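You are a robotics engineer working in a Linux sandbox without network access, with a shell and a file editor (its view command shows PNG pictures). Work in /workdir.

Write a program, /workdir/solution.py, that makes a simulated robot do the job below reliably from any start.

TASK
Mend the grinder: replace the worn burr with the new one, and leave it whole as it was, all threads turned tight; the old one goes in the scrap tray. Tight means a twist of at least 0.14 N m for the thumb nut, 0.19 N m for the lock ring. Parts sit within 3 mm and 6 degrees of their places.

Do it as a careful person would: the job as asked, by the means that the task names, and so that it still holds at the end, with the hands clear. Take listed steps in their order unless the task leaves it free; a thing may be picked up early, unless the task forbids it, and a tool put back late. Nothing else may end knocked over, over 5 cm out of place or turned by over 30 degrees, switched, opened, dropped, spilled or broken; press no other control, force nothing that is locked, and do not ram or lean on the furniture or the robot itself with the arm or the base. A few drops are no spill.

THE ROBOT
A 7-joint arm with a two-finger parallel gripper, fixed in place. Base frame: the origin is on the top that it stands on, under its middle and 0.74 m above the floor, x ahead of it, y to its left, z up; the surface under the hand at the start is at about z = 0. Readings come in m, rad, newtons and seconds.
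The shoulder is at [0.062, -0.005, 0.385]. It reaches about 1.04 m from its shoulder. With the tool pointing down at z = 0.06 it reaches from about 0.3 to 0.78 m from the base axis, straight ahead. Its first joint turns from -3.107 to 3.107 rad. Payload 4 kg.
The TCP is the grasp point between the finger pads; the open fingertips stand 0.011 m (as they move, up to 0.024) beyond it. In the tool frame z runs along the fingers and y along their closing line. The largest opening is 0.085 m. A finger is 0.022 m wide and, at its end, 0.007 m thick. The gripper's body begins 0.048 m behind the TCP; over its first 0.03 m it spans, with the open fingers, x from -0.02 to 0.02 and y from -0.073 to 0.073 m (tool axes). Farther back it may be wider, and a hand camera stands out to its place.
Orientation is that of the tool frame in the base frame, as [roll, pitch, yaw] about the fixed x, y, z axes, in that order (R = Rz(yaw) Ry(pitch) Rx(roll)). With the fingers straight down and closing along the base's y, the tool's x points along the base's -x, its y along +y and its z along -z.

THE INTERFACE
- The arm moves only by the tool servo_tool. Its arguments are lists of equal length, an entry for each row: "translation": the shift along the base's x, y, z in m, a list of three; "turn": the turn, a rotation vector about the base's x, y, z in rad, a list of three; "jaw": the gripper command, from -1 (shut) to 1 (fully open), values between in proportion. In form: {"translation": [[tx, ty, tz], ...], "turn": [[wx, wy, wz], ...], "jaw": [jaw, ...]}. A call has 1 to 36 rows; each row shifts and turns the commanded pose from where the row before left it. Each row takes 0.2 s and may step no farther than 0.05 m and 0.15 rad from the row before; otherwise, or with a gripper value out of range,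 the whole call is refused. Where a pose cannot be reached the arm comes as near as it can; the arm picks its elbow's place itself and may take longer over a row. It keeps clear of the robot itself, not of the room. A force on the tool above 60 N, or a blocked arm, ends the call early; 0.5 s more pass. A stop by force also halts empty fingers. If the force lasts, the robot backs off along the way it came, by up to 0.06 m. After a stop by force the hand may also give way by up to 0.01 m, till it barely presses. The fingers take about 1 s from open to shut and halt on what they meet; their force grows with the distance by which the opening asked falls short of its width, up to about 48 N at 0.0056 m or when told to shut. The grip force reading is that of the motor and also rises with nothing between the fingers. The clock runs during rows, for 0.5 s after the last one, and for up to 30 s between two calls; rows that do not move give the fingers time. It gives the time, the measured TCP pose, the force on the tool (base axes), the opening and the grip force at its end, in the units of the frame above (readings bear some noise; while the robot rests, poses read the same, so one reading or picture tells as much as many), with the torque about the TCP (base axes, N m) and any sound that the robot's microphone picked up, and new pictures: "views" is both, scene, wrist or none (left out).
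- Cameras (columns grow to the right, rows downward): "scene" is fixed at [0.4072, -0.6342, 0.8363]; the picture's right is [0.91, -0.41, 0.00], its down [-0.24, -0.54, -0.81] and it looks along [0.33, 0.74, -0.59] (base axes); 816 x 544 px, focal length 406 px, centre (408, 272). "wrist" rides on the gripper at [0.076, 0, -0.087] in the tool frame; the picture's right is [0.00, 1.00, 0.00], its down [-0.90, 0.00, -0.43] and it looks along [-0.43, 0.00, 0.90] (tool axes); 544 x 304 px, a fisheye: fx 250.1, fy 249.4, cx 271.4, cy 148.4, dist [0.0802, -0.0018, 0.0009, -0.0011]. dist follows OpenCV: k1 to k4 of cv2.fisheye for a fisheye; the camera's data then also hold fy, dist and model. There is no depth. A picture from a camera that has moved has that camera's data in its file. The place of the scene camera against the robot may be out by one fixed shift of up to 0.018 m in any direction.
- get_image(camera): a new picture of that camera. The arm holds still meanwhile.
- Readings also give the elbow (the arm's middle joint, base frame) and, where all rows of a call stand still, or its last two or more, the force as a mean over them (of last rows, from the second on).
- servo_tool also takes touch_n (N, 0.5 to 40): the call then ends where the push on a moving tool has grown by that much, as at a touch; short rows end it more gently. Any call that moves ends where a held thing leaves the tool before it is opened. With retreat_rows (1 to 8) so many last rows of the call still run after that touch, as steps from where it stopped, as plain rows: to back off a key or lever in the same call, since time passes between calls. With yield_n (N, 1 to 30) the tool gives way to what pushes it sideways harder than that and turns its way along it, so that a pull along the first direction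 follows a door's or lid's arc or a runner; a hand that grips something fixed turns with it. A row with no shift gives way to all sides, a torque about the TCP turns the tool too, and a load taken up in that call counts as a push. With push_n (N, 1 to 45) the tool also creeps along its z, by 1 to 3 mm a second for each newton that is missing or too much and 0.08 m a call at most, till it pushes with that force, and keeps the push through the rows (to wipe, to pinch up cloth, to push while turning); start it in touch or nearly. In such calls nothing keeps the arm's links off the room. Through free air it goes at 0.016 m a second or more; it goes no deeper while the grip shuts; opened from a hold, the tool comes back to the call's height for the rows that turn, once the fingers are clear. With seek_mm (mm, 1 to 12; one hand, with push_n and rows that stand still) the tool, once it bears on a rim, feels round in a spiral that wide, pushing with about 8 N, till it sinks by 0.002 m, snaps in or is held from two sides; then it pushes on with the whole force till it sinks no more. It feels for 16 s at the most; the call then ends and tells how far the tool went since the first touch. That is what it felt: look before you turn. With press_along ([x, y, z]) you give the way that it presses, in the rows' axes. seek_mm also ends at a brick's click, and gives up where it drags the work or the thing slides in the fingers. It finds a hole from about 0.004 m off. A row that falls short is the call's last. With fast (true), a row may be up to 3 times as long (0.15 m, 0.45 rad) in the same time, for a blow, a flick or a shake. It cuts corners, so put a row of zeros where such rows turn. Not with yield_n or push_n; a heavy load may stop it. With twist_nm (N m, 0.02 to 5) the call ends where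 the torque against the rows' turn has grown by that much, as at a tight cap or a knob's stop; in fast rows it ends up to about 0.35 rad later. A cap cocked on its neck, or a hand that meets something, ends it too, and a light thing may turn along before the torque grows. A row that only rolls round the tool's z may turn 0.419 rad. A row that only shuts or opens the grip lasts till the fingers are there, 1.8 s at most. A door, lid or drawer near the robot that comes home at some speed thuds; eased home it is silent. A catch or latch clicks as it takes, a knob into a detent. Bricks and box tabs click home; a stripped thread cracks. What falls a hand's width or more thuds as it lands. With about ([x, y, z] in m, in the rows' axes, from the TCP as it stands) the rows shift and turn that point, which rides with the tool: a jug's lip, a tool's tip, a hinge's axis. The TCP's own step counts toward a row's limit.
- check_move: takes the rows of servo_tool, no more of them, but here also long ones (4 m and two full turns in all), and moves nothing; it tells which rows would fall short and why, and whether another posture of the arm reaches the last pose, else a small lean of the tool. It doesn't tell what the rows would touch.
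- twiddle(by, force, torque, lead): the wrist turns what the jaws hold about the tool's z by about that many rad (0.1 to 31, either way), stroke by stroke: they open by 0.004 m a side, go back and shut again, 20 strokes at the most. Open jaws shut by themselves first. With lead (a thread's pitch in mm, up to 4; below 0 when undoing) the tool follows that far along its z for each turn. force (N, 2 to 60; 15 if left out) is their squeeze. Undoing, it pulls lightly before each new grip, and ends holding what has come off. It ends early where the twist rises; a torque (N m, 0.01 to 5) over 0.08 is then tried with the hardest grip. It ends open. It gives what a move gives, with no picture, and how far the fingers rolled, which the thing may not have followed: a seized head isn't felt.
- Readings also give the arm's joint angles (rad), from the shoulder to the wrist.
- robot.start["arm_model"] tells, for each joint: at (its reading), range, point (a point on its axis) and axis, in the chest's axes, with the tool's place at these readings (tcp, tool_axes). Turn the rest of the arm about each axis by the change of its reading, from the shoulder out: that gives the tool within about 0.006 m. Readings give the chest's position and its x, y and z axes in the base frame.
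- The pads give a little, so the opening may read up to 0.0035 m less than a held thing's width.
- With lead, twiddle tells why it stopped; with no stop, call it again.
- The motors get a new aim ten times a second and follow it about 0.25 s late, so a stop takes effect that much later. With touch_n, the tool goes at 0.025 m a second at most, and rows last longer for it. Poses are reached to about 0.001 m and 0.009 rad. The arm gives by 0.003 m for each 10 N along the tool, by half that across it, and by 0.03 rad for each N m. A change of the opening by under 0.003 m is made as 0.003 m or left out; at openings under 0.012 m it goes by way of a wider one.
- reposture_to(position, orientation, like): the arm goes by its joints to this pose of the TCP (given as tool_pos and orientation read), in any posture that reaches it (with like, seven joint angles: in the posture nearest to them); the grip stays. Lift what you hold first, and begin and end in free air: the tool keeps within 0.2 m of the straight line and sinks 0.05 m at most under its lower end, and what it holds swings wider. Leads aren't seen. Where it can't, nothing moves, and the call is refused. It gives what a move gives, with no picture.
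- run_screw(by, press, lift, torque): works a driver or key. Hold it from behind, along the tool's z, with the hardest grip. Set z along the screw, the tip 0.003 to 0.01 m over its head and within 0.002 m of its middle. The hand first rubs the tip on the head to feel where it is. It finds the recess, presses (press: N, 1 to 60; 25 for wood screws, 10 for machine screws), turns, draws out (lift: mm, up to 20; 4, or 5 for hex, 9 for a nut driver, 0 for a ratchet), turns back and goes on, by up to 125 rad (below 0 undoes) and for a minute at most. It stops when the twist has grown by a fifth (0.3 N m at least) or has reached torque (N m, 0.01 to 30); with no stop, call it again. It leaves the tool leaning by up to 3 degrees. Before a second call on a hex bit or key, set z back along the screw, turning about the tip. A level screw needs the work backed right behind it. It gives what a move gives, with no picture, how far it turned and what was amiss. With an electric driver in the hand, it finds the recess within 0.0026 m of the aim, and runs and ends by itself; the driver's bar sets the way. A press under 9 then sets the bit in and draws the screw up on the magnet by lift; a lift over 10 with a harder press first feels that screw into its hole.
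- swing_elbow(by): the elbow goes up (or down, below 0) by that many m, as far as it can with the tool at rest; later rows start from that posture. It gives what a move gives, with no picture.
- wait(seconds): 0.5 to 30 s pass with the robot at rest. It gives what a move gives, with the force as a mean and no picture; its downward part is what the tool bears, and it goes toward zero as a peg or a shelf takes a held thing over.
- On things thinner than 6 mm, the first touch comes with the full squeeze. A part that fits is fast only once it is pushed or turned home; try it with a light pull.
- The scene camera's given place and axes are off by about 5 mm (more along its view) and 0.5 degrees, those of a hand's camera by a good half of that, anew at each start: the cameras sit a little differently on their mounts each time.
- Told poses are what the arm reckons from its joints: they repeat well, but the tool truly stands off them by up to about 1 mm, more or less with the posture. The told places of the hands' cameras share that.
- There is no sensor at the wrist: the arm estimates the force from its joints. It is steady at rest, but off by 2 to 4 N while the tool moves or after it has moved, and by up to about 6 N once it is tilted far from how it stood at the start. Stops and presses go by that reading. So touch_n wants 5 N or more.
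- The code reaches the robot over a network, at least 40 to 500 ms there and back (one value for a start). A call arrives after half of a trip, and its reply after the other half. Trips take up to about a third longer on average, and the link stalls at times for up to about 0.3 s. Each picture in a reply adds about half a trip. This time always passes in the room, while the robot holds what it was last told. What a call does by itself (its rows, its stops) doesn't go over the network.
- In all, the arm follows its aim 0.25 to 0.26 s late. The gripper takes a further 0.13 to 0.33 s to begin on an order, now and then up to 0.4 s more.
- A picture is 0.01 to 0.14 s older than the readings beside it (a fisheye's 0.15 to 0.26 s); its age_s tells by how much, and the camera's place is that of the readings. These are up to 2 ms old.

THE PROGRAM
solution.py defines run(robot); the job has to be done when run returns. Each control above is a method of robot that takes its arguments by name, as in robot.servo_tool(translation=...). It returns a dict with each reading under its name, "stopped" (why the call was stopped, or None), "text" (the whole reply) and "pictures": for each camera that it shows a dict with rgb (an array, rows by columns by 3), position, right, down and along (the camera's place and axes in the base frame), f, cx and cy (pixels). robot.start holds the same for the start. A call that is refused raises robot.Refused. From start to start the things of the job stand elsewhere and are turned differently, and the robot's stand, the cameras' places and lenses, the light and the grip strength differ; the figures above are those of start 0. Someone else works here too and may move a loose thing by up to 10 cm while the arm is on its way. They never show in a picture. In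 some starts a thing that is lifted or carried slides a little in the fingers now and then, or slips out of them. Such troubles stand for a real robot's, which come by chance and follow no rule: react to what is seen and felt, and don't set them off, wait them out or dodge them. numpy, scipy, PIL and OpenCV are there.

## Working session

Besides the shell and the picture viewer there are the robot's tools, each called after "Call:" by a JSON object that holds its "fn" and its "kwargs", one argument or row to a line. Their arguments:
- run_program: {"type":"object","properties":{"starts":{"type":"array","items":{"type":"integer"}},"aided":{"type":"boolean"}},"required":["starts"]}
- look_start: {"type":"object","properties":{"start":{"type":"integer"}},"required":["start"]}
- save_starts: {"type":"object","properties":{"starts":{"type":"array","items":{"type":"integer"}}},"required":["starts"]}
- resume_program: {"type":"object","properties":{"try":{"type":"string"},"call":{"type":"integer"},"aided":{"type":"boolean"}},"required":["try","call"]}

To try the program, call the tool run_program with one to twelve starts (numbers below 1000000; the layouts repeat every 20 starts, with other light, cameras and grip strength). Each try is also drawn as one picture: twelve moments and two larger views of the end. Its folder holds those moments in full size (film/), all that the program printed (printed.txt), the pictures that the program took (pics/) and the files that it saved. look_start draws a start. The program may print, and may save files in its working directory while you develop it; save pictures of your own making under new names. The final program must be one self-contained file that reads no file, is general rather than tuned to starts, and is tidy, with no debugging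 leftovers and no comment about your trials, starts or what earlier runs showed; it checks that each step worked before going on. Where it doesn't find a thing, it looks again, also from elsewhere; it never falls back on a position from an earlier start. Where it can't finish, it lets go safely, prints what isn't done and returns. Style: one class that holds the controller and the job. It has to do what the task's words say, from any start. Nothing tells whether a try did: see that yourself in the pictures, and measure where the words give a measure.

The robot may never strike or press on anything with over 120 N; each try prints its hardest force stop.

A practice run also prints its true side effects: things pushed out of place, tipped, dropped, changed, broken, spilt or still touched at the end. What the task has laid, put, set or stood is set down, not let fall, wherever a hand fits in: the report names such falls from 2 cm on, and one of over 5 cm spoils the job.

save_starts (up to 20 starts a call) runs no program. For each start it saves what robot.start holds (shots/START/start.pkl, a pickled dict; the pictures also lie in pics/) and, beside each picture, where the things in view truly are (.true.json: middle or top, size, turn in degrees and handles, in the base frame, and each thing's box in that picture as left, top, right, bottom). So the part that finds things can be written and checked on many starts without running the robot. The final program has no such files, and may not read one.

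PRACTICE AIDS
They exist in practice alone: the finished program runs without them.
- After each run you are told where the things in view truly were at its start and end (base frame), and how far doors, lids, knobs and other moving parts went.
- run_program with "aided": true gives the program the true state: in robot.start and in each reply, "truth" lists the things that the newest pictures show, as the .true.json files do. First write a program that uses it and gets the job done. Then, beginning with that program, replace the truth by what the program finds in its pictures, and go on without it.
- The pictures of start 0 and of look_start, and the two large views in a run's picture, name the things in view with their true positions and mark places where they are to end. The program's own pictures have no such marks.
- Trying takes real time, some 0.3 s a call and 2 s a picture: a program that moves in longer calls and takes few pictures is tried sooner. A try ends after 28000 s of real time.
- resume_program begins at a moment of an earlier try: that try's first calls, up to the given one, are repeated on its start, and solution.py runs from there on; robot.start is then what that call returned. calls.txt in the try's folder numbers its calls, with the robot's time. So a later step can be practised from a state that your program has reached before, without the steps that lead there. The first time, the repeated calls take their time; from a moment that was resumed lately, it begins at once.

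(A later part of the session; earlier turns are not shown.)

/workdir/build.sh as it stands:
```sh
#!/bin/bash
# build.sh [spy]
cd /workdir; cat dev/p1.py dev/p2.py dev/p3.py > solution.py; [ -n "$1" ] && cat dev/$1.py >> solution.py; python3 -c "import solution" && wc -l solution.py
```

```bash
cd /workdir && cat dev/p2.py
```

```text
# The controller and the job

class Mender:
    """Drives the arm through the job. A step that cannot be finished raises RuntimeError."""

    def __init__(self, robot):
        self.robot = robot
        self.mount = None                # the camera's told place and axes in the tool frame
        self.mount_error = np.zeros(6)   # how far the camera truly is from there
        self.bias = np.zeros(3)          # of the position readings against the camera's told place
        self.axis = self.column = self.slots = self.wood = self.tray = None
        self.table = self.room = None    # a grid over the table, and its distance from anything in the way
        self.lying = {}                  # name -> foot of each loose part on the table
        self.cluttered = []              # places that turned out not to be free
        self.held = None
        self.grasp = np.zeros(3)         # foot of the held part in the tool frame
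        self.upright = None              # its own vertical in the tool frame
        self.view = None
        self.accept(robot.start)
        self.jaw = self.gap
        self.aim, self.aim_axes = self.position, self.axes

    # Readings and motion

    def accept(self, reply):
        """Take over a reply's readings. A hand picture gives the steadiest pose."""
        self.reply, self.gap = reply, reply["finger_gap"]
        self.position = np.array(reply["tool_pos"]) + self.bias
        self.axes = Rotation.from_euler("xyz", reply["orientation"]).as_matrix()
        picture = (reply.get("pictures") or {}).get("wrist")
        if picture is not None:
            told = make_view(picture)
            if self.mount is not None:
                self.axes = told["axes"] @ self.mount[1].T
                self.position = told["position"] - self.axes @ self.mount[0]
            told["clear"] = np.pad(told["clear"][2:-24, 14:-14], ((2, 24), (14, 14)))
            fingers = [self.position + corners @ self.axes.T for corners in finger_solids(self.gap)]
            self.view = masked(remounted(told, self.mount_error), fingers)
            self.view.update(told=dict(told, clear=self.view["clear"]), reply=reply)

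    @property
    def heading(self):
        return np.arctan2(self.axes[1, 0], self.axes[0, 0])

    @property
    def roll(self):
        wrist = self.reply["joint angles"][6]
        return wrist + wrap(self.heading - bearing(self.position) - wrist)

    @property
    def foot(self):
        """The foot of the held part; with an empty hand, the TCP."""
        return self.position + self.axes @ self.grasp if self.held else self.position

    def follow(self, poses, look=False, **options):
        """Lead the commanded pose through poses, one a row. Returns why it stopped short, or None."""
        poses = list(poses) + [poses[-1]] * (2 if look else 0)
        while poses:
            batch, poses = poses[:36], poses[36:]
            path = [(self.aim, self.aim_axes)] + batch
            self.accept(self.robot.servo_tool(
                translation=np.diff(np.round([pose[0] for pose in path], 4), axis=0).tolist(),
                turn=[Rotation.from_matrix(b[1] @ a[1].T).as_rotvec().round(7).tolist() for a, b in zip(path, batch)],
                jaw=[float(np.clip(2 * self.jaw / MAX_OPENING - 1, -1, 1))] * len(batch),
                views="wrist" if look and not poses else "none", **options))
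            self.aim, self.aim_axes = batch[-1]
            stop = self.reply["stopped"] or ("out of reach" if "out of reach" in self.reply["text"] else None)
            if stop:
                row = np.argmin([length(position - self.position) for position, _ in path])
                if "on the row's line" in self.reply["text"]:
                    self.aim, self.aim_axes = at(path[row][0], self.position[2]), path[row][1]
                else:
                    self.aim, self.aim_axes = self.position, self.axes
                if self.held and "left the tool" in stop:
                    self.lying[self.held.name], self.held = at(path[max(row - 4, 0)][0], 0), None
                if look:
                    self.look()
                return stop
        return None

    def line(self, position, axes=None, step=0.03):
        """Poses along a straight line from the commanded one."""
        shift = position - self.aim
        turn = np.zeros(3) if axes is None else Rotation.from_matrix(axes @ self.aim_axes.T).as_rotvec()
        only_rolls = not shift.any() and length(np.cross(turn, self.aim_axes[:, 2])) < 1e-6
        rows = int(np.ceil(max(length(shift) / step, length(turn) / (0.24 if only_rolls else 0.14), 1)))
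        return [(self.aim + shift * share, Rotation.from_rotvec(turn * share).as_matrix() @ self.aim_axes)
                for share in np.arange(1, rows + 1) / rows]

    def move(self, position, axes=None, step=0.03, **options):
        return self.follow(self.line(position, axes, step), **options)

    def shift(self, by, step=0.03, **options):
        return self.move(self.aim + by, step=step, **options)

    def trim(self, level=False):
        """In free air, put half of what the hand stands off its commanded pose down to that pose."""
        self.aim = (self.aim + self.position) / 2
        if level:
            self.aim_axes = Rotation.from_matrix([self.aim_axes, self.axes]).mean().as_matrix()

    def look(self):
        self.accept(self.robot.servo_tool(translation=[[0, 0, 0]], turn=[[0, 0, 0]], views="wrist",
                                          jaw=[float(np.clip(2 * self.jaw / MAX_OPENING - 1, -1, 1))]))
        return self.view

    def set_jaw(self, opening, look=False):
        self.jaw = opening
        self.follow([(self.aim, self.aim_axes)], look=look)

    def rise(self, height=TRAVEL_HEIGHT):
        if self.aim[2] < height - 0.005:
            above = at(self.aim, height)
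            return self.move(above, tool_axes(above, self.roll))
        return None

    def travel(self, position, roll, look=False):
        """Go up, round the base to above position and down to it. False if a held part was lost."""
        height, laden = max(position[2], TRAVEL_HEIGHT), self.holding()
        stop = self.rise()
        if not stop:
            self.trim(level=True)
            ends = [np.array([bearing(p), length(p[:2] - SHOULDER[:2]), p[2], r])
                    for p, r in ((self.aim, self.roll), (at(position, height), roll))]
            change = ends[1] - ends[0]
            turn = abs(change[0] + change[3]) + 2 * abs(lean_for(at(position, height)) - lean_for(self.aim))
            rows = int(max(length(change[:3] * [0.8, 1, 1]) / 0.03, turn / 0.12)) + 1
            poses = []
            for angle, radius, z, wrist in np.linspace(*ends, rows + 1)[1:]:
                point = at(SHOULDER[:2] + radius * unit(angle), z)
                poses.append((point, tool_axes(point, wrist)))
            stop = self.follow(poses, look=look and position[2] == height)
        if not stop and position[2] < height:
            stop = self.move(position, tool_axes(position, roll), look=look)
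        if laden and not self.holding():
            return False
        if stop:
            raise RuntimeError(f"the arm was stopped on its way ({stop})")
        return True

    def reposture(self, position, roll):
        """Go to a pose with the elbow up and the wrist in the middle of its range."""
        axes = tool_axes(position, roll)
        try:
            self.accept(self.robot.reposture_to(
                position=position.tolist(), orientation=Rotation.from_matrix(axes).as_euler("xyz").tolist(),
                like=[float(bearing(position)), 0.5, 0.0, 1.8, 0.0, 0.85, float(roll)]))
            self.aim, self.aim_axes = self.position, self.axes
        except self.robot.Refused:
            self.travel(position, roll)

    def holding(self):
        """Whether the part is still between the fingers."""
        if self.held and (abs(self.gap - self.held.width) > 0.0028 or self.gap < self.jaw + 0.0015):
            self.held = None
        return self.held is not None

    def lower(self, foot_height, step, force=6):
        """Lower the held part till its foot is at that height; true if it touched before."""
        depth = self.foot[2] - foot_height
        return self.holding() and depth > step and bool(self.shift(-UP * depth, step, touch_n=force))

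    def release(self, part):
        """Open the fingers and draw them up clear of the part."""
        self.set_jaw(part.opening)
        self.held = None
        self.shift(UP * 0.03, 0.015, look=True)

    # Getting to know the bench

    def find_grinder(self):
        """Go over red things, then along the whole table, till the lid shows on a red body."""
        scene = make_view(self.robot.start["pictures"]["scene"])
        guesses = red_spots(scene) + red_spots(self.view)
        guesses += [SHOULDER[:2] + 0.55 * unit(angle) for angle in np.linspace(-1.8, 1.8, 7)]
        for guess in guesses:
            for _ in range(2):
                self.reposture(at(guess, SURVEY_HEIGHT), 0.0)
                places, scores = rim_scores(self.look(), at(guess, LID.seat), 0.16, LID.rims)
                for place, _ in peaks(places, scores, 0.35, 0.02, 3):
                    ring = at(place + 0.038 * unit(np.linspace(0, 2 * np.pi, 60))[None], BODY_TOP)
                    if redness(sample(self.view, ring)[0]).mean() > 0.2:
                        return place
                nearby = [spot for spot in red_spots(self.view) if length(spot - guess) < 0.3]
                if not nearby:
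                    break
                guess = nearby[0] + 0.04 * unit(bearing(nearby[0]))
        raise RuntimeError("the grinder was not found")

    def calibrate(self, views, target, search):
        """Find the camera's mounting error and the grinder's axis from views of a fitted part."""
        top = target.seat + target.top
        spread = np.array([0.004, 0.004, 0.007, 0.006, 0.006, 0.006])

        def misses(state, sightings):
            centre = np.r_[state[6:8], top + state[8]]
            pixels = [project(remounted(told, state[:6]), centre) - pixel for told, pixel in sightings]
            return np.r_[np.ravel(pixels) / 0.25, state[:6] / spread, state[8] / 0.0003]

        for half in (search, 0.004, 0.002):
            sightings = []
            for view in views:
                seen = remounted(view["told"], self.mount_error)
                foot, score = locate(seen, at(self.axis, target.seat), half, target)
                if score > 0.45:
                    sightings.append((view["told"], project(seen, at(foot, top))))
            if len(sightings) < 3:
                raise RuntimeError(f"the {target.name} does not show on the grinder")
            fit = optimize.least_squares(misses, np.r_[self.mount_error, self.axis, 0], args=(sightings,),
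                                         x_scale=0.001, loss="soft_l1")
            self.mount_error, self.axis = fit.x[:6], fit.x[6:8]
        return fit

    def views_round(self, heights):
        """Pictures from over the grinder with the camera on three sides of it, at each of the heights."""
        views = []
        for roll in (0.0, 2.09, -2.09):
            for height in heights:
                position = at(self.axis, height)
                if abs(roll - self.roll) > 3:
                    self.move(position, tool_axes(position, 0.0))
                self.move(position, tool_axes(position, roll), look=True)
                views.append(self.view)
            heights = heights[::-1]
        return views

    def survey(self):
        """Locate the grinder, calibrate the hand camera and map the table."""
        self.axis = self.find_grinder()
        views = self.views_round([SURVEY_HEIGHT, 0.29])
        told = [view["told"] for view in views]
        positions = np.array([view["reply"]["tool_pos"] for view in views])
        turns = Rotation.from_euler("xyz", [view["reply"]["orientation"] for view in views])
        arms = np.array([camera["position"] for camera in told]) - positions
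        place = turns.inv().apply(arms).mean(0)
        self.mount = place, (turns.inv() * Rotation.from_matrix([camera["axes"] for camera in told])).mean().as_matrix()
        self.bias = (arms - turns.apply(place)).mean(0)
        self.calibrate(views, LID, 0.025)

        views = [remounted(camera, self.mount_error) for camera in told]
        self.column, certainty = column_direction(views, self.axis)
        if certainty < 0.3:
            raise RuntimeError("the grinder's body does not show")
        self.slots = self.column + np.pi / 2
        self.wood = wood_tone(views, self.axis)
        self.table = grid(self.axis, 0.52, 0.004)
        middle, yaw, score = locate_tray(views, self.axis, 0.45, self.wood)
        if score > 0.35:
            self.tray = middle, yaw
        bare = np.any([is_wood(colour, self.wood) & seen for colour, seen in
                       (sample(view, at(self.table, 0)) for view in views)], 0)
        known = (self.from_grinder(self.table) < 0.025) | (self.from_tray(self.table) < 0.015)
        blocked = ndimage.binary_opening(~bare & ~known, iterations=3)
        blocked |= box_distance(self.table, (0.02, 0), 0.0, (0.23, 0.32)) < 0
        self.room = ndimage.distance_transform_edt(np.pad(~blocked[1:-1, 1:-1], 1)) * 0.004
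        spots = pale_spots(views, self.table, NEW_BURR.top, self.wood)
        spots *= (self.from_grinder(self.table) > 0.01) & (self.from_tray(self.table) > 0) & (self.room > 0.015)
        guesses = [(pale + max(rim_scores(view, at(place, 0), 0.008, NEW_BURR.rims)[1].max() for view in views), *place)
                   for place, pale in peaks(self.table, spots, -1.0, 0.03, 8)]
        self.lying[NEW_BURR.name] = at(max(guesses)[1:], 0)

    def from_grinder(self, places):
        """Distance from the grinder's base plate and the tabs that it is screwed down by."""
        middle = self.axis + 0.04 * unit(self.column)
        return np.minimum(*(box_distance(places, middle, self.column, size) for size in ((0.19, 0.1), (0.15, 0.15))))

    def from_tray(self, places):
        return box_distance(places, *self.tray, TRAY_SIZE) if self.tray else np.ones(np.shape(places)[:-1])

    def room_at(self, places):
        cells = (np.asarray(places)[..., ::-1] - self.table[0, 0, ::-1]) / 0.004
        return ndimage.map_coordinates(self.room, np.moveaxis(np.atleast_2d(cells), -1, 0), order=1)

    def best_roll(self, place, wanted=None):
        """The roll that keeps camera and fingers clear at a place on the table, near a wanted line if any."""
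        rolls = np.linspace(-MAX_ROLL, MAX_ROLL, 251)
        ahead, aside = unit(bearing(place) + rolls), unit(bearing(place) + rolls + np.pi / 2)
        others = [foot[:2] for foot in [*self.lying.values(), *self.cluttered] if length(foot[:2] - place[:2]) > 0.02]
        cost = 0.3 * np.abs(rolls) + 20 * np.abs(lean_for(at(place, 0.04)) * np.sin(rolls))
        if wanted is not None:
            cost += np.abs(wrap(bearing(place) + rolls - wanted, np.pi))
        for x, y, radius in ((0.085, 0, 0.03), (-0.05, 0, 0.025), (0, 0.05, 0.025), (0, -0.05, 0.025)):
            centres = place[:2] + x * ahead + y * aside
            clear = np.minimum(self.room_at(centres), self.from_grinder(centres))
            if y:
                clear = np.min([clear] + [length(centres - other) - 0.01 for other in others], 0)
            cost += 2000 * np.minimum(clear - radius - 0.025, 0) ** 2
        return rolls[cost.argmin()]

    def free_place(self):
        """A place on bare table, in easy reach and away from everything else."""
        others = [foot[:2] for foot in self.lying.values()] + self.cluttered
        margins = [self.room - 0.11, self.from_grinder(self.table) - 0.11, self.from_tray(self.table) - 0.07,
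                   0.15 - np.abs(length(self.table - SHOULDER[:2]) - 0.48)]
        margin = np.min(margins + [length(self.table - other) - 0.11 for other in others], 0)
        place, merit = peaks(self.table, 30 * np.minimum(margin, 0) - length(self.table - self.axis), -np.inf, 1, 1)[0]
        if merit < -1.7:
            raise RuntimeError("there is no free place on the table")
        return place
```

```bash
cd /workdir && cat dev/p3.py
```

```text
    # Parts on the table

    def lookouts(self, near):
        """Poses to look from: over near first, then in widening rings round it."""
        rings = [near[:2] + radius * unit(angle) for radius, count in ((0.1, 5), (0.24, 8), (0.38, 10))
                 for angle in np.linspace(0, 2 * np.pi, count, endpoint=False)]
        for place in [near[:2]] + [p for p in rings if self.room_at(p)[0] > 0.02]:
            if 0.2 < length(place - SHOULDER[:2]) < 0.92:
                cramped = self.from_grinder(place) < 0.03 or self.room_at(place)[0] < 0.05
                yield at(place, TRAVEL_HEIGHT if cramped else SEARCH_HEIGHT), self.best_roll(place)

    def spot(self, part, near, half, least):
        """The foot of the part if the newest picture shows it, that clear at least, within half of near."""
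        places, scores = rim_scores(self.view, near, half, part.rims)
        others = [foot for name, foot in self.lying.items() if name != part.name]
        for place, _ in peaks(places, scores, least * part.clarity, 0.01, 6):
            if self.from_grinder(place) > -0.03 and all(length(place - other[:2]) > 0.025 for other in others):
                foot = fit_rims(self.view, at(place, near[2]), part.rims)
                if half < 0.02 or has_face(self.view, foot, part):
                    return foot
        return None

    def search(self, part, near):
        """Look for a loose part round near, and note where it stands."""
        for position, roll in self.lookouts(near):
            self.travel(position, roll, look=True)
            for half, least in ((0.012, 0.7), (0.13, 0.78)):
                foot = self.spot(part, at(position, near[2]), half, least)
                if foot is not None:
                    self.lying[part.name] = foot
                    return foot
        raise RuntimeError(f"the {part.name} was not found standing on the table")

    def close_on(self, part, foot):
        """Shut the fingers on a part and measure where it sits in them. False if it is not held."""
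        self.set_jaw(part.squeeze, look=True)
        self.held = part
        if not self.holding():
            self.set_jaw(part.opening)
            return False
        seen, score = locate(self.view, foot, 0.003, part)
        self.grasp = ((seen if score > 0.6 else foot) - self.position) @ self.axes * [1, 0, 1]
        self.upright = UP @ self.axes
        self.lying.pop(part.name, None)
        return True

    def pick(self, part, near):
        """Find a part on the table and lift it. False if it got away."""
        self.jaw = MAX_OPENING
        foot = self.search(part, near)
        roll = self.best_roll(foot, tab_direction(self.view, foot) if part is RING_BURR else None)
        self.jaw = part.opening
        if length(foot[:2] - self.position[:2]) > 0.015 or abs(roll - self.roll) > 0.2:
            self.travel(at(foot, SEARCH_HEIGHT), roll)
        axes = tool_axes(foot + UP * (part.hold + 0.04), roll)
        reach = UP * (part.hold - 0.02 + 0.011 * length(axes[:2, 2])) - 0.02 * axes[:, 2]
        for above, options in ((0.03, {}), (0.0, {"step": 0.005, "touch_n": 8})):
            stop = self.move(foot + reach + UP * above, axes, look=True, **options)
            if stop:
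                self.cluttered.append(foot[:2] + 0.05 * axes[:2, 1])
            foot = None if stop else self.spot(part, foot, 0.008, 0.55)
            if foot is None:
                return False
        if not self.close_on(part, foot):
            return False
        self.shift(UP * 0.03, 0.008)
        return self.holding()

    def set_down(self, part, foot):
        """Lower the held part to a place, let go once it bears on it. False if it was lost before."""
        self.follow_slide()
        if self.holding():
            self.shift(foot + UP * 0.025 - self.foot, 0.02)
        touched = any(self.lower(foot[2] - 0.012, 0.002) and self.foot[2] < foot[2] + 0.004 + 0.008 * tries
                      for tries in range(4))
        if not self.holding():
            return False
        if not touched:
            raise RuntimeError(f"the {part.name} could not be set down")
        self.lying[part.name] = at(self.foot, foot[2])
        self.release(part)
        return True

    def park(self, part):
        """Stand the held part on a free place of the table. False if it was lost on the way."""
        for _ in range(5):
            place = self.free_place()
            if not self.travel(at(place, TRAVEL_HEIGHT), self.best_roll(place), look=True):
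                return False
            colour, seen = sample(self.view, at(grid(place, 0.04, 0.002), 0))
            if ndimage.binary_opening(~is_wood(colour, self.wood) & seen, iterations=3).sum() < 40:
                tipped, _ = Rotation.align_vectors([UP], [self.aim_axes @ self.upright])
                self.move(at(self.aim, 0.12), tipped.as_matrix() @ self.aim_axes, look=True)
                return self.set_down(part, at(place, 0))
            self.cluttered.append(place)
        raise RuntimeError(f"no free place was found for the {part.name}")

    def find_tray(self):
        """Go over the tray and measure its place anew. False if the held part was lost on the way."""
        for position, roll in self.lookouts(self.tray[0] if self.tray else self.axis):
            for _ in range(4):
                if not self.travel(at(position, TRAVEL_HEIGHT), roll, look=True):
                    return False
                middle, yaw, score = locate_tray([self.view], position, 0.15, self.wood)
                if score < 0.35:
                    break
                self.tray = middle, yaw
                if length(middle - position[:2]) < 0.015:
                    return True
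                position, roll = middle, self.best_roll(middle)
        raise RuntimeError("the scrap tray was not found")

    def scrap(self, part):
        """Stand the held part in the tray and see that it is there."""
        for _ in range(4):
            if not self.find_tray():
                return False
            above = at(self.tray[0], 0.12)
            self.move(above, tool_axes(above, self.roll), look=True)
            middle, _, score = locate_tray([self.view], above, 0.1, self.wood)
            if score > 0.25 and length(middle - above[:2]) < 0.02:
                break
        if not self.set_down(part, at(self.tray[0], TRAY_FLOOR)):
            return False
        self.find_tray()
        if self.from_tray(self.lying[part.name][:2]) < -0.015:
            return True
        colour, _ = sample(self.view, at(grid(self.tray[0], 0.035, 0.002), TRAY_RIM / 2))
        return (tints(colour, self.wood)[0] > 0.15).sum() > 80

    # Work on the grinder

    def work_roll(self, tab=0.0):
        """The roll over the grinder at which a direction tab off the hand's heading lies along the slots."""
        return wrap(self.slots - tab - bearing(self.axis), np.pi)

    def over_grinder(self, roll, look=False):
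        """Travel to over the axis. False if the held part was lost on the way."""
        above = at(self.axis, TRAVEL_HEIGHT)
        return self.travel(above, roll, look=look)

    def ease_down(self, place, heights):
        """Bring the held part's foot, or else the TCP, down over place in steps that each correct its aim."""
        stop = self.move(at(place, heights[0]) - self.foot + self.position, step=0.02)
        for height in heights[1:]:
            if stop:
                break
            if height < heights[1]:
                self.trim()
            goal = at(place, height) - self.foot + self.position
            stop = self.move(goal, step=max(0.001, (self.aim[2] - goal[2]) / 5), look=True, touch_n=8)
            self.follow_slide()
        return not stop

    def surround(self, part, foot, roll):
        """Put the open fingers round a part on the grinder."""
        self.jaw = part.opening
        self.over_grinder(roll)
        return self.ease_down(foot, foot[2] + part.hold + np.array([0.025, 0.003, 0.0]))

    def foot_height(self, part, expected, tolerance, least=0.5):
        """The height of a part on the grinder's axis in the newest picture, or None if it is not about there."""
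        seen, score = locate(self.view, at(self.axis, expected), tolerance, part)
        foot = sighted_over(self.view, seen, part, self.axis)
        return foot[2] if score > least and length(foot[:2] - self.axis) < 0.0025 else None

    def stroke(self, part, height, way, **options):
        """Take a fresh grip on a threaded part and turn it up (way 1) or down (way -1).

        height is where its foot is expected. Returns where it was seen and why the turn stopped.
        """
        self.set_jaw(part.width + 0.011)
        self.trim(level=True)
        grip = at(self.axis, height + part.hold)
        self.move(grip, tool_axes(grip, self.roll))
        self.move(grip, tool_axes(grip, -way * STROKE / 2), look=True)
        seen = self.foot_height(part, height, 0.004)
        self.set_jaw(part.squeeze if way < 0 else 0.0)
        self.held = part
        if not self.holding():
            return None, None
        return seen, self.move(grip, tool_axes(grip, way * STROKE / 2), **options)

    def unscrew(self, part, height):
        """Turn a part up its thread till a light pull lifts it. Returns the height of its foot then."""
        advance, offset = part.pitch * STROKE / (2 * np.pi), None
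        for _ in range(int(2 * (part.rest - part.seat) / advance) + 6):
            seen, _ = self.stroke(part, height, 1)
            if seen is not None:
                offset = seen - height if offset is None else offset
                height = (height + seen - offset) / 2
            height = min(height + advance, part.rest + 0.0005)
            if self.holding() and height > part.rest - 0.0005 and not self.shift(UP * 0.005, 0.001, touch_n=6):
                return self.position[2] - part.hold
        self.set_jaw(part.opening)
        raise RuntimeError(f"the {part.name} did not come off its thread")

    def take_off(self, part, foot):
        """Grip a part on the grinder, undo it if it is on its thread and lift it. False if it got away."""
        threaded = part.pitch and foot[2] < part.rest + 0.002
        if not self.surround(part, foot, -STROKE / 2 if threaded else self.work_roll()):
            return False
        if threaded:
            foot = at(self.axis, self.unscrew(part, foot[2]))
        if part is RING_BURR and foot[2] == part.seat:
            self.slots += np.clip(wrap(tab_direction(self.view, foot) - self.slots, np.pi), -0.15, 0.15)
        if not self.close_on(part, foot):
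            return False
        self.shift(UP * max(part.entry + 0.012 - foot[2], 0.012), 0.004)
        return self.holding()

    def on_grinder(self, part):
        """The foot of a part that shows on its guide from two sides or is felt on its seat, else None."""
        self.jaw = MAX_OPENING
        self.over_grinder(self.roll)
        position, views = at(self.axis, max(part.entry, SHAFT_TOP) + part.hold + 0.03), []
        for roll in (-0.8, 0.8):
            self.move(position, tool_axes(position, roll), look=True)
            views.append(self.view)
        fits = []
        for height in np.arange(part.seat, part.entry + 0.004, 0.001):
            (one, first), (other, second) = (locate(view, at(self.axis, height), 0.008, part) for view in views)
            fits.append((min(first, second) - 50 * length(one - other), *(one + other) / 2))
        if max(fits)[0] > 0.55:
            return np.array(max(fits)[1:])
        seat = at(self.axis, part.seat)
        felt = self.surround(part, seat, self.work_roll()) and self.close_on(part, seat)
        self.release(part)
        return seat if felt else None

    def follow_slide(self):
        """If the newest picture shows that the held part has slid in the fingers, note where it is now."""
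        if not self.holding():
            return
        sightings = [locate(self.view, self.foot - UP * drop, 0.002, self.held) for drop in np.arange(-1, 8) * 0.004]
        seen, score = max(sightings, key=lambda sighting: sighting[1] - 5 * length(sighting[0] - self.foot))
        foot = sighted_over(self.view, seen, self.held, self.foot)
        if score > 0.6 and length(foot - self.foot) > 0.0016:
            self.grasp = (foot - self.position) @ self.axes * [1, 0, 1]

    def insert(self, part):
        """Feel the held part onto its guide and down to its stop. False if it will not go."""
        if part is RING_BURR:
            tries = [(0.0, turn) for turn in (0.0, 0.04, -0.04, 0.0, 0.08, -0.08)]
        else:
            tries = [(radius * unit(angle), 0.0) for radius, count in ((0.0, 2), (0.0007, 4), (0.0014, 6))
                     for angle in self.heading + np.linspace(0, 2 * np.pi, count, endpoint=False)]
        heights, axes = part.entry + np.array([0.025, 0.009, 0.007, 0.005, 0.003, 0.0015]), self.aim_axes
        for aside, turn in tries:
            self.move(self.aim + UP * (heights[0] - self.foot[2]), rolled(axes, turn), step=0.015, look=True)
            self.follow_slide()
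            if not self.holding():
                return False
            self.ease_down(self.axis + aside, heights)
            if not (self.lower(part.entry - 0.004, 0.001) or self.lower(part.rest + 0.004, 0.002)):
                self.lower(part.rest - 0.006, 0.001)
            if part.rest + 0.0012 < self.foot[2] < part.entry - 0.003:
                self.lower(part.rest - 0.004, 0.0015, force=10)
            self.look()
            if not self.holding():
                return False
            seen = self.foot_height(part, self.foot[2], 0.005, least=0.6) or self.foot[2]
            if min(seen, self.foot[2]) < part.rest + 0.0012 and seen < part.rest + 0.003:
                return True
            seen, score = locate(self.view, at(self.foot, part.entry), 0.004, part)
            if score > 0.6 and part.entry == SHAFT_TOP and self.foot[2] > SHAFT_TOP - 0.004:
                self.grasp = (seen - self.position) @ self.axes * [1, 0, 1]
            self.shift(UP * (heights[1] - self.foot[2]), 0.003)
        return False

    def tighten(self, part):
        """Nudge a part round till the twist that goes as the fingers open is time and again well over its torque."""
        proofs = 0
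        self.set_jaw(part.width + 0.011)
        for nudges in range(30):
            self.set_jaw(part.squeeze)
            self.move(self.aim, rolled(self.aim_axes, -0.05))
            twist = self.reply["moment"][2]
            self.set_jaw(part.width + 0.011)
            proofs += twist - self.reply["moment"][2] > 1.4 * part.torque
            if proofs == 3 or nudges >= 7 * (proofs + 1):
                break
        return proofs == 3

    def screw_down(self, part):
        """Turn the held part, which rests on its thread, till it is down on its seat and tight."""
        advance = part.pitch * STROKE / (2 * np.pi)
        middle = self.aim + self.aim_axes @ self.grasp
        turns = [rolled(self.aim_axes, -STROKE * share) for share in np.arange(1, 25) / 24]
        self.follow([(middle - UP * advance * (1 + k / 24) - turn @ self.grasp, turn) for k, turn in enumerate(turns)])
        height = part.rest - advance
        for _ in range(int((part.rest - part.seat) / advance) + 10):
            seen, stop = self.stroke(part, height, -1, twist_nm=1.7 * part.torque)
            if not self.holding():
                return False
            height = (height + (seen or height)) / 2 - advance * (0.5 - self.roll / STROKE)
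            if height < part.seat + (0.002 if stop else -0.0005) and self.tighten(part):
                return True
            height = max(height, part.seat - 0.0005)
        return False

    def fit(self, part):
        """Put the held part into its place and see that it sits there."""
        if length(self.upright[:2]) > 0.02:
            return False
        tab = tab_direction(self.look(), self.foot) - self.heading if part is RING_BURR else 0.0
        if not self.over_grinder(STROKE / 2 if part.pitch else self.work_roll(tab), look=True):
            return False
        self.follow_slide()
        if not self.insert(part):
            return False
        tight = not part.pitch or self.screw_down(part)
        self.release(part)
        height = self.foot_height(part, part.seat, 0.002, least=0.35)
        if tight and (height is None or height > part.seat + 0.0025):
            foot = self.on_grinder(part)
            return foot is not None and foot[2] < part.seat + 0.0025
        return tight

    # The job

    def retrieve(self, part):
        """Get a part into the hand from wherever it stands or has fallen."""
        near = self.lying.setdefault(part.name, at(self.position, 0))
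        foot = self.on_grinder(part) if length(near[:2] - self.axis) < 0.06 else None
        if foot is not None:
            return self.take_off(part, foot)
        return self.pick(part, near)

    def deliver(self, part, put):
        """Have put() place the part; after a miss, take a fresh grip on it and try again."""
        for _ in range(6):
            if not (self.holding() or self.retrieve(part)):
                continue
            if put(part):
                return
            if self.holding():
                self.park(part)
        raise RuntimeError(f"the {part.name} could not be put in its place")

    def remove(self, part):
        if part is NUT:
            self.jaw = MAX_OPENING
            self.over_grinder(0.0)
            self.calibrate(self.views_round([0.25, 0.205]), NUT, 0.004)
        if not self.take_off(part, at(self.axis, part.seat)):
            self.lying[part.name] = at(self.axis, 0)
        self.deliver(part, self.scrap if part is WORN_BURR else self.park)

    def withdraw(self):
        """Stand down whatever is still held, and take the hand up and clear."""
        try:
            if self.holding():
                self.park(self.held)
        finally:
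            self.rise()

    def mend(self):
        stack = [LID, HOPPER, LOCK_RING, RING_BURR, NUT, FEEDER]
        steps = [("survey the bench", self.survey),
                 ("find the new burr", lambda: self.search(NEW_BURR, self.lying[NEW_BURR.name]))]
        steps += [(f"take off the {p.name}", lambda p=p: self.remove(p)) for p in stack + [WORN_BURR]]
        steps += [(f"fit the {p.name}", lambda p=p: self.deliver(p, self.fit)) for p in [NEW_BURR] + stack[::-1]]
        try:
            while steps:
                steps[0][1]()
                steps.pop(0)
            print("The grinder is whole with its new burr, and the worn one is in the scrap tray.")
        except (RuntimeError, self.robot.Refused) as trouble:
            print(f"Stopped: {trouble}. Not done: {', '.join(name for name, _ in steps)}.")
        try:
            self.withdraw()
        except (RuntimeError, self.robot.Refused) as trouble:
            print(f"The hand could not be cleared: {trouble}.")


def run(robot):
    Mender(robot).mend()
```

```bash
cd /workdir && ./build.sh && cat mk.py && cat dev/spy.py && cat ed.py
```

```text
1022 solution.py
"""mk.py RUN CALL test.py : build a solution.py that restores the Mender's state at that call and runs test(m)"""
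import subprocess,base64,zlib,importlib
from dev.tl import *
run,n,test=sys.argv[1],int(sys.argv[2]),sys.argv[3]
subprocess.run(['./build.sh','spy']); import solution as S
C=calls(log(run)); r=[r for e in C[:n+1] for r in e['rets']][-1]; st=dict(r['state'],lying=r['lying'])
sv=next((x for e in C for x in e['rets'] if x['name']=='survey'))
if 'room' not in sv:
    def reply(e): return dict(e,pictures={'wrist':dict(e['pic'],rgb=cv2.imdecode(np.frombuffer(e['pic']['rgb'],np.uint8),1))} if 'pic' in e else {})
    class R: start=reply(C[0])
    m=S.Mender(R); m.find_grinder=lambda: sv['state']['axis']
    def vr(h):
        out=[]
        for e in C[:14]:
            if 'views_round' in e['stack'] and 'pic' in e: m.accept(reply(e)); out.append(m.view)
        return out
    m.views_round=vr; m.survey(); sv['room']=m.room
for k in ('position','axes','aim'): st.pop(k)
st['room']=np.float16(sv['room']); st['centre']=sv['state']['axis']; st['heldname']=r['held']
blob=base64.b64encode(zlib.compress(pickle.dumps(st)))
open('solution.py','a').write(f'''
import base64, zlib
np.set_printoptions(precision=3, suppress=True, linewidth=200)
PARTS={{p.name:p for p in (LID,HOPPER,LOCK_RING,RING_BURR,NUT,FEEDER,WORN_BURR,NEW_BURR)}}
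def truth(m,part):
    nm={TN!r}.get(part.name,part.name)
    t=next((t for e in LOG[::-1] for t in e.get('truth') or [] if t['name']==nm),None)
    return t and (t['centre'],t['tilt'],t['yaw'])
{open(test).read()}
def run(robot):
    m=Mender(Spy(robot)); vars(m).update(pickle.loads(zlib.decompress(base64.b64decode({blob!r}))))
    m.room=m.room.astype(float); m.table=grid(m.centre,.52,.004); m.held=PARTS.get(m.heldname)
    if m.held: m.jaw=m.held.squeeze
    m.look(); m.aim,m.aim_axes=m.position,m.axes
    LOG.append(dict(LOG[-1],name='survey',room=m.room,state=dict(LOG[-1]['state'],axis=m.centre))); m.look()
    try: test(m)
    except Exception: print(traceback.format_exc()[-700:])
    pickle.dump(LOG, open('log.pkl', 'wb'))
    raise RuntimeError('test only')
''')


# ---- development logging ----
import pickle, traceback, inspect, time
LOG = []
class Spy:
    def __init__(s, r):
        s.r = r; s.Refused = r.Refused; s.start = r.start; s.n = 0; s.rec('start', {}, r.start)
    def rec(s, name, k, o):
        e = {a: b for a, b in o.items() if a != 'pictures'}
        P = (o.get('pictures') or {}).get('wrist')
        if P is not None: e['pic'] = dict(P, rgb=cv2.imencode('.png', P['rgb'])[1].tobytes())
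        st = [f.function for f in inspect.stack(0)[2:14] if f.function not in ('<lambda>', 'w', 'mend', 'run', '<module>', 'follow', 'move', '<genexpr>')]
        LOG.append(dict(e, kind='call', n=s.n, name=name, args=k, stack=st[::-1])); s.n += 1
    def __getattr__(s, name):
        def f(**k):
            o = getattr(s.r, name)(**k); s.rec(name, k, o); return o
        return f
def _wrap(name):
    f = getattr(Mender, name)
    def w(self, *a, **k):
        r = f(self, *a, **k)
        LOG.append(dict(kind='ret', name=name, args=[getattr(x, 'name', x if isinstance(x, (float, np.ndarray)) else None) for x in a], ret=(r.x, r.fun) if hasattr(r, 'fun') else r,
                        state={q: getattr(self, q, None) for q in 'mount mount_error bias axis column slots wood tray grasp upright position axes aim'.split()}, lying=dict(self.lying), held=self.held and self.held.name))
        if name == 'survey': LOG[-1]['room'] = self.room
        return r
    setattr(Mender, name, w)
for _n in 'follow look find_grinder calibrate survey spot search close_on pick set_down park find_tray scrap foot_height take_off on_grinder follow_slide tighten insert screw_down fit retrieve'.split():
    if hasattr(Mender, _n): _wrap(_n)
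def run(robot):
    try: Mender(Spy(robot)).mend()
    except Exception: print(traceback.format_exc()[-900:])
    pickle.dump(LOG, open('log.pkl', 'wb'))
import re
def rep(f,a,b,n=1):
    s=open('/workdir/dev/'+f+'.py').read(); assert s.count(a)>=1,('missing',a[:60]); assert n==0 or s.count(a)==n,('count',s.count(a),a[:60]); open('/workdir/dev/'+f+'.py','w').write(s.replace(a,b))
def fn(f,name,new):
    """replace a whole function or method"""
    s=open('/workdir/dev/'+f+'.py').read(); m=re.search(r'^( *)def '+name+r'\(.*\n((\1 .*)?\n)*',s,re.M); assert m,name
    body=m.group(0); tail=body[len(body.rstrip('\n')):]
    open('/workdir/dev/'+f+'.py','w').write(s[:m.start()]+(new.strip('\n')+tail if new.strip() else '')+s[m.end():])
```

Call:
{"fn": "run_program", "kwargs": {
  "starts": [100,101,102,103,104,105,106,107,108,109,110,111]
}}

```text
start 100: the program ran to its end; ended at 1314 s after 664 calls; force stops 0; side effects: none; picture: runs/021_start100/film.png
truly, at the start (base frame, m): new burr middle [0.38, -0.059, 0.013], turned 11.0 degrees; lock ring middle [0.39, 0.12, 0.153], turned 0.0 degrees; bean hopper middle [0.39, 0.12, 0.192], turned 0.0 degrees; hopper lid middle [0.39, 0.12, 0.23], turned 0.0 degrees; scrap tray top [0.679, 0.204, 0.004], turned -6.0 degrees
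truly, at the end (base frame, m): lock ring middle [0.39, 0.12, 0.153], turned 66.0 degrees; bean hopper middle [0.39, 0.12, 0.192], turned -4.0 degrees; hopper lid middle [0.39, 0.12, 0.23], turned -7.0 degrees; worn burr middle [0.679, 0.204, 0.017], turned 18.0 degrees; scrap tray top [0.679, 0.204, 0.004], turned -6.0 degrees; scrap tray middle [0.679, 0.204, 0.013], turned -6.0 degrees
The grinder is whole with its new burr, and the worn one is in the scrap tray.

start 101: the program ran to its end; ended at 1137 s after 607 calls; force stops 0; side effects: none; picture: runs/021_start101/film.png
truly, at the start (base frame, m): new burr middle [0.256, 0.14, 0.013], turned 137.0 degrees; lock ring middle [0.44, 0.17, 0.153], turned 0.0 degrees; bean hopper middle [0.44, 0.17, 0.192], turned 0.0 degrees; hopper lid middle [0.44, 0.17, 0.23], turned 0.0 degrees; scrap tray top [0.622, 0.147, 0.004], turned -35.0 degrees
truly, at the end (base frame, m): lock ring middle [0.44, 0.17, 0.153], turned 112.0 degrees; bean hopper middle [0.44, 0.171, 0.192], turned -2.0 degrees; hopper lid middle [0.44, 0.17, 0.23], turned -2.0 degrees; worn burr middle [0.621, 0.146, 0.017], turned 14.0 degrees; scrap tray top [0.622, 0.147, 0.004], turned -35.0 degrees; scrap tray middle [0.622, 0.147, 0.013], turned -35.0 degrees
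The grinder is whole with its new burr, and the worn one is in the scrap tray.

start 102: the program ran to its end; ended at 1019 s after 519 calls; force stops 0; side effects: none; picture: runs/021_start102/film.png
truly, at the start (base frame, m): new burr middle [0.46, 0.164, 0.013], turned -57.0 degrees; lock ring middle [0.44, 0.27, 0.153], turned 0.0 degrees; bean hopper middle [0.44, 0.27, 0.192], turned 0.0 degrees; hopper lid middle [0.44, 0.27, 0.23], turned 0.0 degrees; scrap tray top [0.604, 0.43, 0.004], turned 28.0 degrees
truly, at the end (base frame, m): lock ring middle [0.44, 0.27, 0.153], turned 105.0 degrees; bean hopper middle [0.44, 0.27, 0.192], turned 2.0 degrees; hopper lid middle [0.44, 0.27, 0.23], turned 2.0 degrees; worn burr middle [0.6, 0.43, 0.017], turned 38.0 degrees; scrap tray top [0.604, 0.43, 0.004], turned 28.0 degrees; scrap tray middle [0.604, 0.43, 0.013], turned 28.0 degrees
The grinder is whole with its new burr, and the worn one is in the scrap tray.

start 103: the program ran to its end; ended at 1204 s after 661 calls; force stops 0; side effects: none; picture: runs/021_start103/film.png
truly, at the start (base frame, m): new burr middle [0.377, 0.083, 0.013], turned -110.0 degrees; lock ring middle [0.34, 0.22, 0.153], turned 0.0 degrees; bean hopper middle [0.34, 0.22, 0.192], turned 0.0 degrees; hopper lid middle [0.34, 0.22, 0.23], turned 0.0 degrees; scrap tray top [0.573, 0.205, 0.004], turned 32.0 degrees; leaflet middle [-0.026, 0.505, 0.133], turned -10.0 degrees
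truly, at the end (base frame, m): lock ring middle [0.34, 0.22, 0.153], turned 96.0 degrees; bean hopper middle [0.339, 0.22, 0.192], turned 5.0 degrees; hopper lid middle [0.34, 0.22, 0.23], turned 5.0 degrees; worn burr middle [0.572, 0.208, 0.017], turned 22.0 degrees; scrap tray top [0.573, 0.205, 0.004], turned 32.0 degrees; scrap tray middle [0.573, 0.205, 0.013], turned 32.0 degrees
The grinder is whole with its new burr, and the worn one is in the scrap tray.

start 104: the program ran to its end; ended at 1202 s after 566 calls; force stops 0; side effects: none; picture: runs/021_start104/film.png
truly, at the start (base frame, m): new burr middle [0.404, 0.096, 0.013], turned -132.0 degrees; lock ring middle [0.502, -0.12, 0.153], turned -45.0 degrees; bean hopper middle [0.502, -0.12, 0.192], turned -45.0 degrees; hopper lid middle [0.502, -0.12, 0.23], turned -45.0 degrees; scrap tray top [0.726, -0.323, 0.004], turned -37.0 degrees; leaflet middle [0.515, 0.269, 0.133], turned -32.0 degrees
truly, at the end (base frame, m): lock ring middle [0.502, -0.12, 0.153], turned 61.0 degrees; bean hopper middle [0.502, -0.12, 0.192], turned -45.0 degrees; hopper lid middle [0.502, -0.12, 0.23], turned -45.0 degrees; worn burr middle [0.724, -0.319, 0.017], turned -26.0 degrees; scrap tray top [0.726, -0.323, 0.004], turned -37.0 degrees; scrap tray middle [0.726, -0.323, 0.013], turned -37.0 degrees
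The grinder is whole with its new burr, and the worn one is in the scrap tray.

start 105: the program ran to its end; ended at 1383 s after 726 calls; force stops 0; side effects: none; picture: runs/021_start105/film.png
truly, at the start (base frame, m): new burr middle [0.1, -0.239, 0.013], turned 124.0 degrees; lock ring middle [0.17, -0.39, 0.153], turned -90.0 degrees; bean hopper middle [0.17, -0.39, 0.192], turned -90.0 degrees; hopper lid middle [0.17, -0.39, 0.23], turned -90.0 degrees; scrap tray top [0.337, -0.61, 0.004], turned -127.0 degrees
truly, at the end (base frame, m): lock ring middle [0.17, -0.39, 0.153], turned 15.0 degrees; bean hopper middle [0.17, -0.39, 0.192], turned -93.0 degrees; hopper lid middle [0.17, -0.39, 0.23], turned -93.0 degrees; worn burr middle [0.339, -0.611, 0.017], turned -65.0 degrees; scrap tray top [0.337, -0.61, 0.004], turned -127.0 degrees; scrap tray middle [0.337, -0.61, 0.013], turned -127.0 degrees
The grinder is whole with its new burr, and the worn one is in the scrap tray.

start 106: the program ran to its end; ended at 1152 s after 523 calls; force stops 0; side effects: none; picture: runs/021_start106/film.png
truly, at the start (base frame, m): new burr middle [0.389, 0.167, 0.013], turned -77.0 degrees; lock ring middle [0.34, 0.27, 0.153], turned 0.0 degrees; bean hopper middle [0.34, 0.27, 0.192], turned 0.0 degrees; hopper lid middle [0.34, 0.27, 0.23], turned 0.0 degrees; scrap tray top [0.659, 0.369, 0.004], turned 25.0 degrees
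truly, at the end (base frame, m): lock ring middle [0.34, 0.27, 0.153], turned 106.0 degrees; bean hopper middle [0.34, 0.27, 0.192], turned 4.0 degrees; hopper lid middle [0.34, 0.27, 0.23], turned 5.0 degrees; worn burr middle [0.656, 0.371, 0.017], turned 31.0 degrees; scrap tray top [0.659, 0.369, 0.004], turned 25.0 degrees
The grinder is whole with its new burr, and the worn one is in the scrap tray.

start 107: the program ran to its end; ended at 1212 s after 537 calls; force stops 0; side effects: none; picture: runs/021_start107/film.png
truly, at the start (base frame, m): new burr middle [0.397, 0.192, 0.013], turned -23.0 degrees; lock ring middle [0.54, 0.17, 0.153], turned 0.0 degrees; bean hopper middle [0.54, 0.17, 0.192], turned 0.0 degrees; hopper lid middle [0.54, 0.17, 0.23], turned 0.0 degrees; scrap tray top [0.831, 0.263, 0.004], turned -5.0 degrees; leaflet middle [0.197, 0.411, 0.133], turned 16.0 degrees
truly, at the end (base frame, m): lock ring middle [0.54, 0.17, 0.153], turned 92.0 degrees; bean hopper middle [0.54, 0.17, 0.192], turned -3.0 degrees; hopper lid middle [0.54, 0.17, 0.23], turned -4.0 degrees; worn burr middle [0.827, 0.265, 0.017], turned 18.0 degrees; scrap tray top [0.831, 0.263, 0.004], turned -5.0 degrees; scrap tray middle [0.831, 0.263, 0.013], turned -5.0 degrees
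The grinder is whole with its new burr, and the worn one is in the scrap tray.

start 108: the program ran to its end; ended at 1016 s after 548 calls; force stops 0; side effects: none; picture: runs/021_start108/film.png
truly, at the start (base frame, m): new burr middle [0.357, 0.26, 0.013], turned 81.0 degrees; lock ring middle [0.49, 0.12, 0.153], turned 0.0 degrees; bean hopper middle [0.49, 0.12, 0.192], turned 0.0 degrees; hopper lid middle [0.49, 0.12, 0.23], turned 0.0 degrees; scrap tray top [0.744, 0.262, 0.004], turned -20.0 degrees
truly, at the end (base frame, m): lock ring middle [0.49, 0.12, 0.153], turned 106.0 degrees; bean hopper middle [0.49, 0.12, 0.192], turned -6.0 degrees; hopper lid middle [0.491, 0.12, 0.23], turned 0.0 degrees; worn burr middle [0.741, 0.263, 0.017], turned 21.0 degrees; scrap tray top [0.744, 0.262, 0.004], turned -20.0 degrees; scrap tray middle [0.744, 0.262, 0.013], turned -20.0 degrees
The grinder is whole with its new burr, and the worn one is in the scrap tray.

start 109: the program ran to its end; ended at 1348 s after 577 calls; force stops 0; side effects: none; picture: runs/021_start109/film.png
truly, at the start (base frame, m): new burr middle [0.375, 0.206, 0.013], turned -175.0 degrees; lock ring middle [0.54, 0.17, 0.153], turned 0.0 degrees; bean hopper middle [0.54, 0.17, 0.192], turned 0.0 degrees; hopper lid middle [0.54, 0.17, 0.23], turned 0.0 degrees; scrap tray top [0.754, 0.169, 0.004], turned -24.0 degrees
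truly, at the end (base frame, m): lock ring middle [0.54, 0.17, 0.153], turned 106.0 degrees; bean hopper middle [0.541, 0.17, 0.192], turned -3.0 degrees; hopper lid middle [0.541, 0.169, 0.23], turned -4.0 degrees; worn burr middle [0.752, 0.169, 0.017], turned 13.0 degrees; scrap tray top [0.754, 0.169, 0.004], turned -24.0 degrees; scrap tray middle [0.754, 0.169, 0.013], turned -24.0 degrees
The grinder is whole with its new burr, and the worn one is in the scrap tray.

start 110: the program ran to its end; ended at 1018 s after 520 calls; force stops 0; side effects: none; picture: runs/021_start110/film.png
truly, at the start (base frame, m): new burr middle [0.014, 0.696, 0.013], turned 80.0 degrees; lock ring middle [0.22, 0.51, 0.153], turned -90.0 degrees; bean hopper middle [0.22, 0.51, 0.192], turned -90.0 degrees; hopper lid middle [0.22, 0.51, 0.23], turned -90.0 degrees; scrap tray top [0.343, 0.364, 0.004], turned -75.0 degrees
truly, at the end (base frame, m): lock ring middle [0.22, 0.51, 0.153], turned 12.0 degrees; bean hopper middle [0.22, 0.51, 0.192], turned -88.0 degrees; hopper lid middle [0.221, 0.51, 0.23], turned -86.0 degrees; worn burr middle [0.344, 0.362, 0.017], turned -122.0 degrees; scrap tray top [0.343, 0.364, 0.004], turned -75.0 degrees; scrap tray middle [0.343, 0.364, 0.013], turned -75.0 degrees
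The grinder is whole with its new burr, and the worn one is in the scrap tray.

start 111: the program ran to its end; ended at 1306 s after 564 calls; force stops 0; side effects: none; picture: runs/021_start111/film.png
truly, at the start (base frame, m): new burr middle [0.262, 0.193, 0.013], turned -31.0 degrees; lock ring middle [0.39, 0.27, 0.153], turned 0.0 degrees; bean hopper middle [0.39, 0.27, 0.192], turned 0.0 degrees; hopper lid middle [0.39, 0.27, 0.23], turned 0.0 degrees; scrap tray top [0.547, 0.271, 0.004], turned -8.0 degrees; leaflet middle [0.12, 0.523, 0.133], turned -17.0 degrees
truly, at the end (base frame, m): lock ring middle [0.39, 0.27, 0.153], turned 107.0 degrees; bean hopper middle [0.39, 0.27, 0.192], turned 1.0 degrees; hopper lid middle [0.389, 0.27, 0.23], turned 2.0 degrees; worn burr middle [0.546, 0.274, 0.017], turned 42.0 degrees; scrap tray top [0.547, 0.271, 0.004], turned -8.0 degrees; scrap tray middle [0.547, 0.271, 0.013], turned -8.0 degrees; leaflet middle [0.12, 0.523, 0.133], turned -17.0 degrees
The grinder is whole with its new burr, and the worn one is in the scrap tray.
```

```bash
cd /workdir && mkdir -p keep && cp solution.py keep/v021.py && cp dev/p1.py keep/p1_021.py && cp dev/p2.py keep/p2_021.py && cp dev/p3.py keep/p3_021.py && ls runs/021_start100 && grep -c "left the tool" runs/021_start1*/calls.txt; head -c 1500 runs/021_start100/calls.txt
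```

```text
calls.txt
film
film.png
pics
printed.txt
solution.py
runs/021_start100/calls.txt:0
runs/021_start101/calls.txt:0
runs/021_start102/calls.txt:0
runs/021_start103/calls.txt:0
runs/021_start104/calls.txt:0
runs/021_start105/calls.txt:0
runs/021_start106/calls.txt:0
runs/021_start107/calls.txt:0
runs/021_start108/calls.txt:0
runs/021_start109/calls.txt:0
runs/021_start110/calls.txt:0
runs/021_start111/calls.txt:0
1 8.5 s reposture_to
2 9.5 s servo_tool
3 11.3 s servo_tool
4 13.6 s servo_tool
5 16.7 s servo_tool
6 19.0 s servo_tool
7 21.7 s servo_tool
8 24.8 s servo_tool
9 27.1 s servo_tool
10 29.2 s servo_tool
11 32.9 s servo_tool
12 35.2 s servo_tool
13 37.3 s servo_tool
14 40.8 s servo_tool
15 42.2 s servo_tool
16 44.3 s servo_tool
17 46.4 s servo_tool
18 48.6 s servo_tool
19 50.5 s servo_tool
20 51.7 s servo_tool
21 55.3 s servo_tool
22 58.1 s servo_tool
23 59.8 s servo_tool
24 63.7 s servo_tool
25 65.2 s servo_tool
26 66.8 s servo_tool
27 69.6 s servo_tool
28 72.8 s servo_tool
29 74.5 s servo_tool
30 76.6 s servo_tool
31 78.5 s servo_tool
32 81.1 s servo_tool
33 83.2 s servo_tool
34 84.7 s servo_tool
35 87.5 s servo_tool
36 90.3 s servo_tool
37 91.8 s servo_tool
38 95.8 s servo_tool
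39 97.3 s servo_tool
40 98.9 s servo_tool
41 101.7 s servo_tool
42 104.2 s servo_tool
43 106.4 s servo_tool
44 108.5 s servo_tool
45 110.4 s servo_tool
46 111.9 s servo_tool
47 112.8 s servo_tool
48 114.2 s servo_tool
49 116.4 s servo_tool
50 119.1 s servo_tool
51 120.5 s servo_tool
52 121.4 s servo_tool
53 124.5 s servo_tool
54 126.7 s servo_tool
55 129.5 s servo_tool
56 131.2 s servo_tool
57 132.2 s servo_tool
58 135.6 s servo_tool
59 137.8 s servo_tool
60 140.5 s servo_tool
61 141.8 s servo_tool
62 142.8 s servo_tool
63 146.2 s servo_tool
64 148.3 s servo_tool
65 151.1 s servo_tool
66 152.4 s servo_tool
67 153.4 s servo_tool
68 156.5 s servo_tool
69 158.7 s servo_tool
70 161.4 s servo_tool
71 163.4 
```

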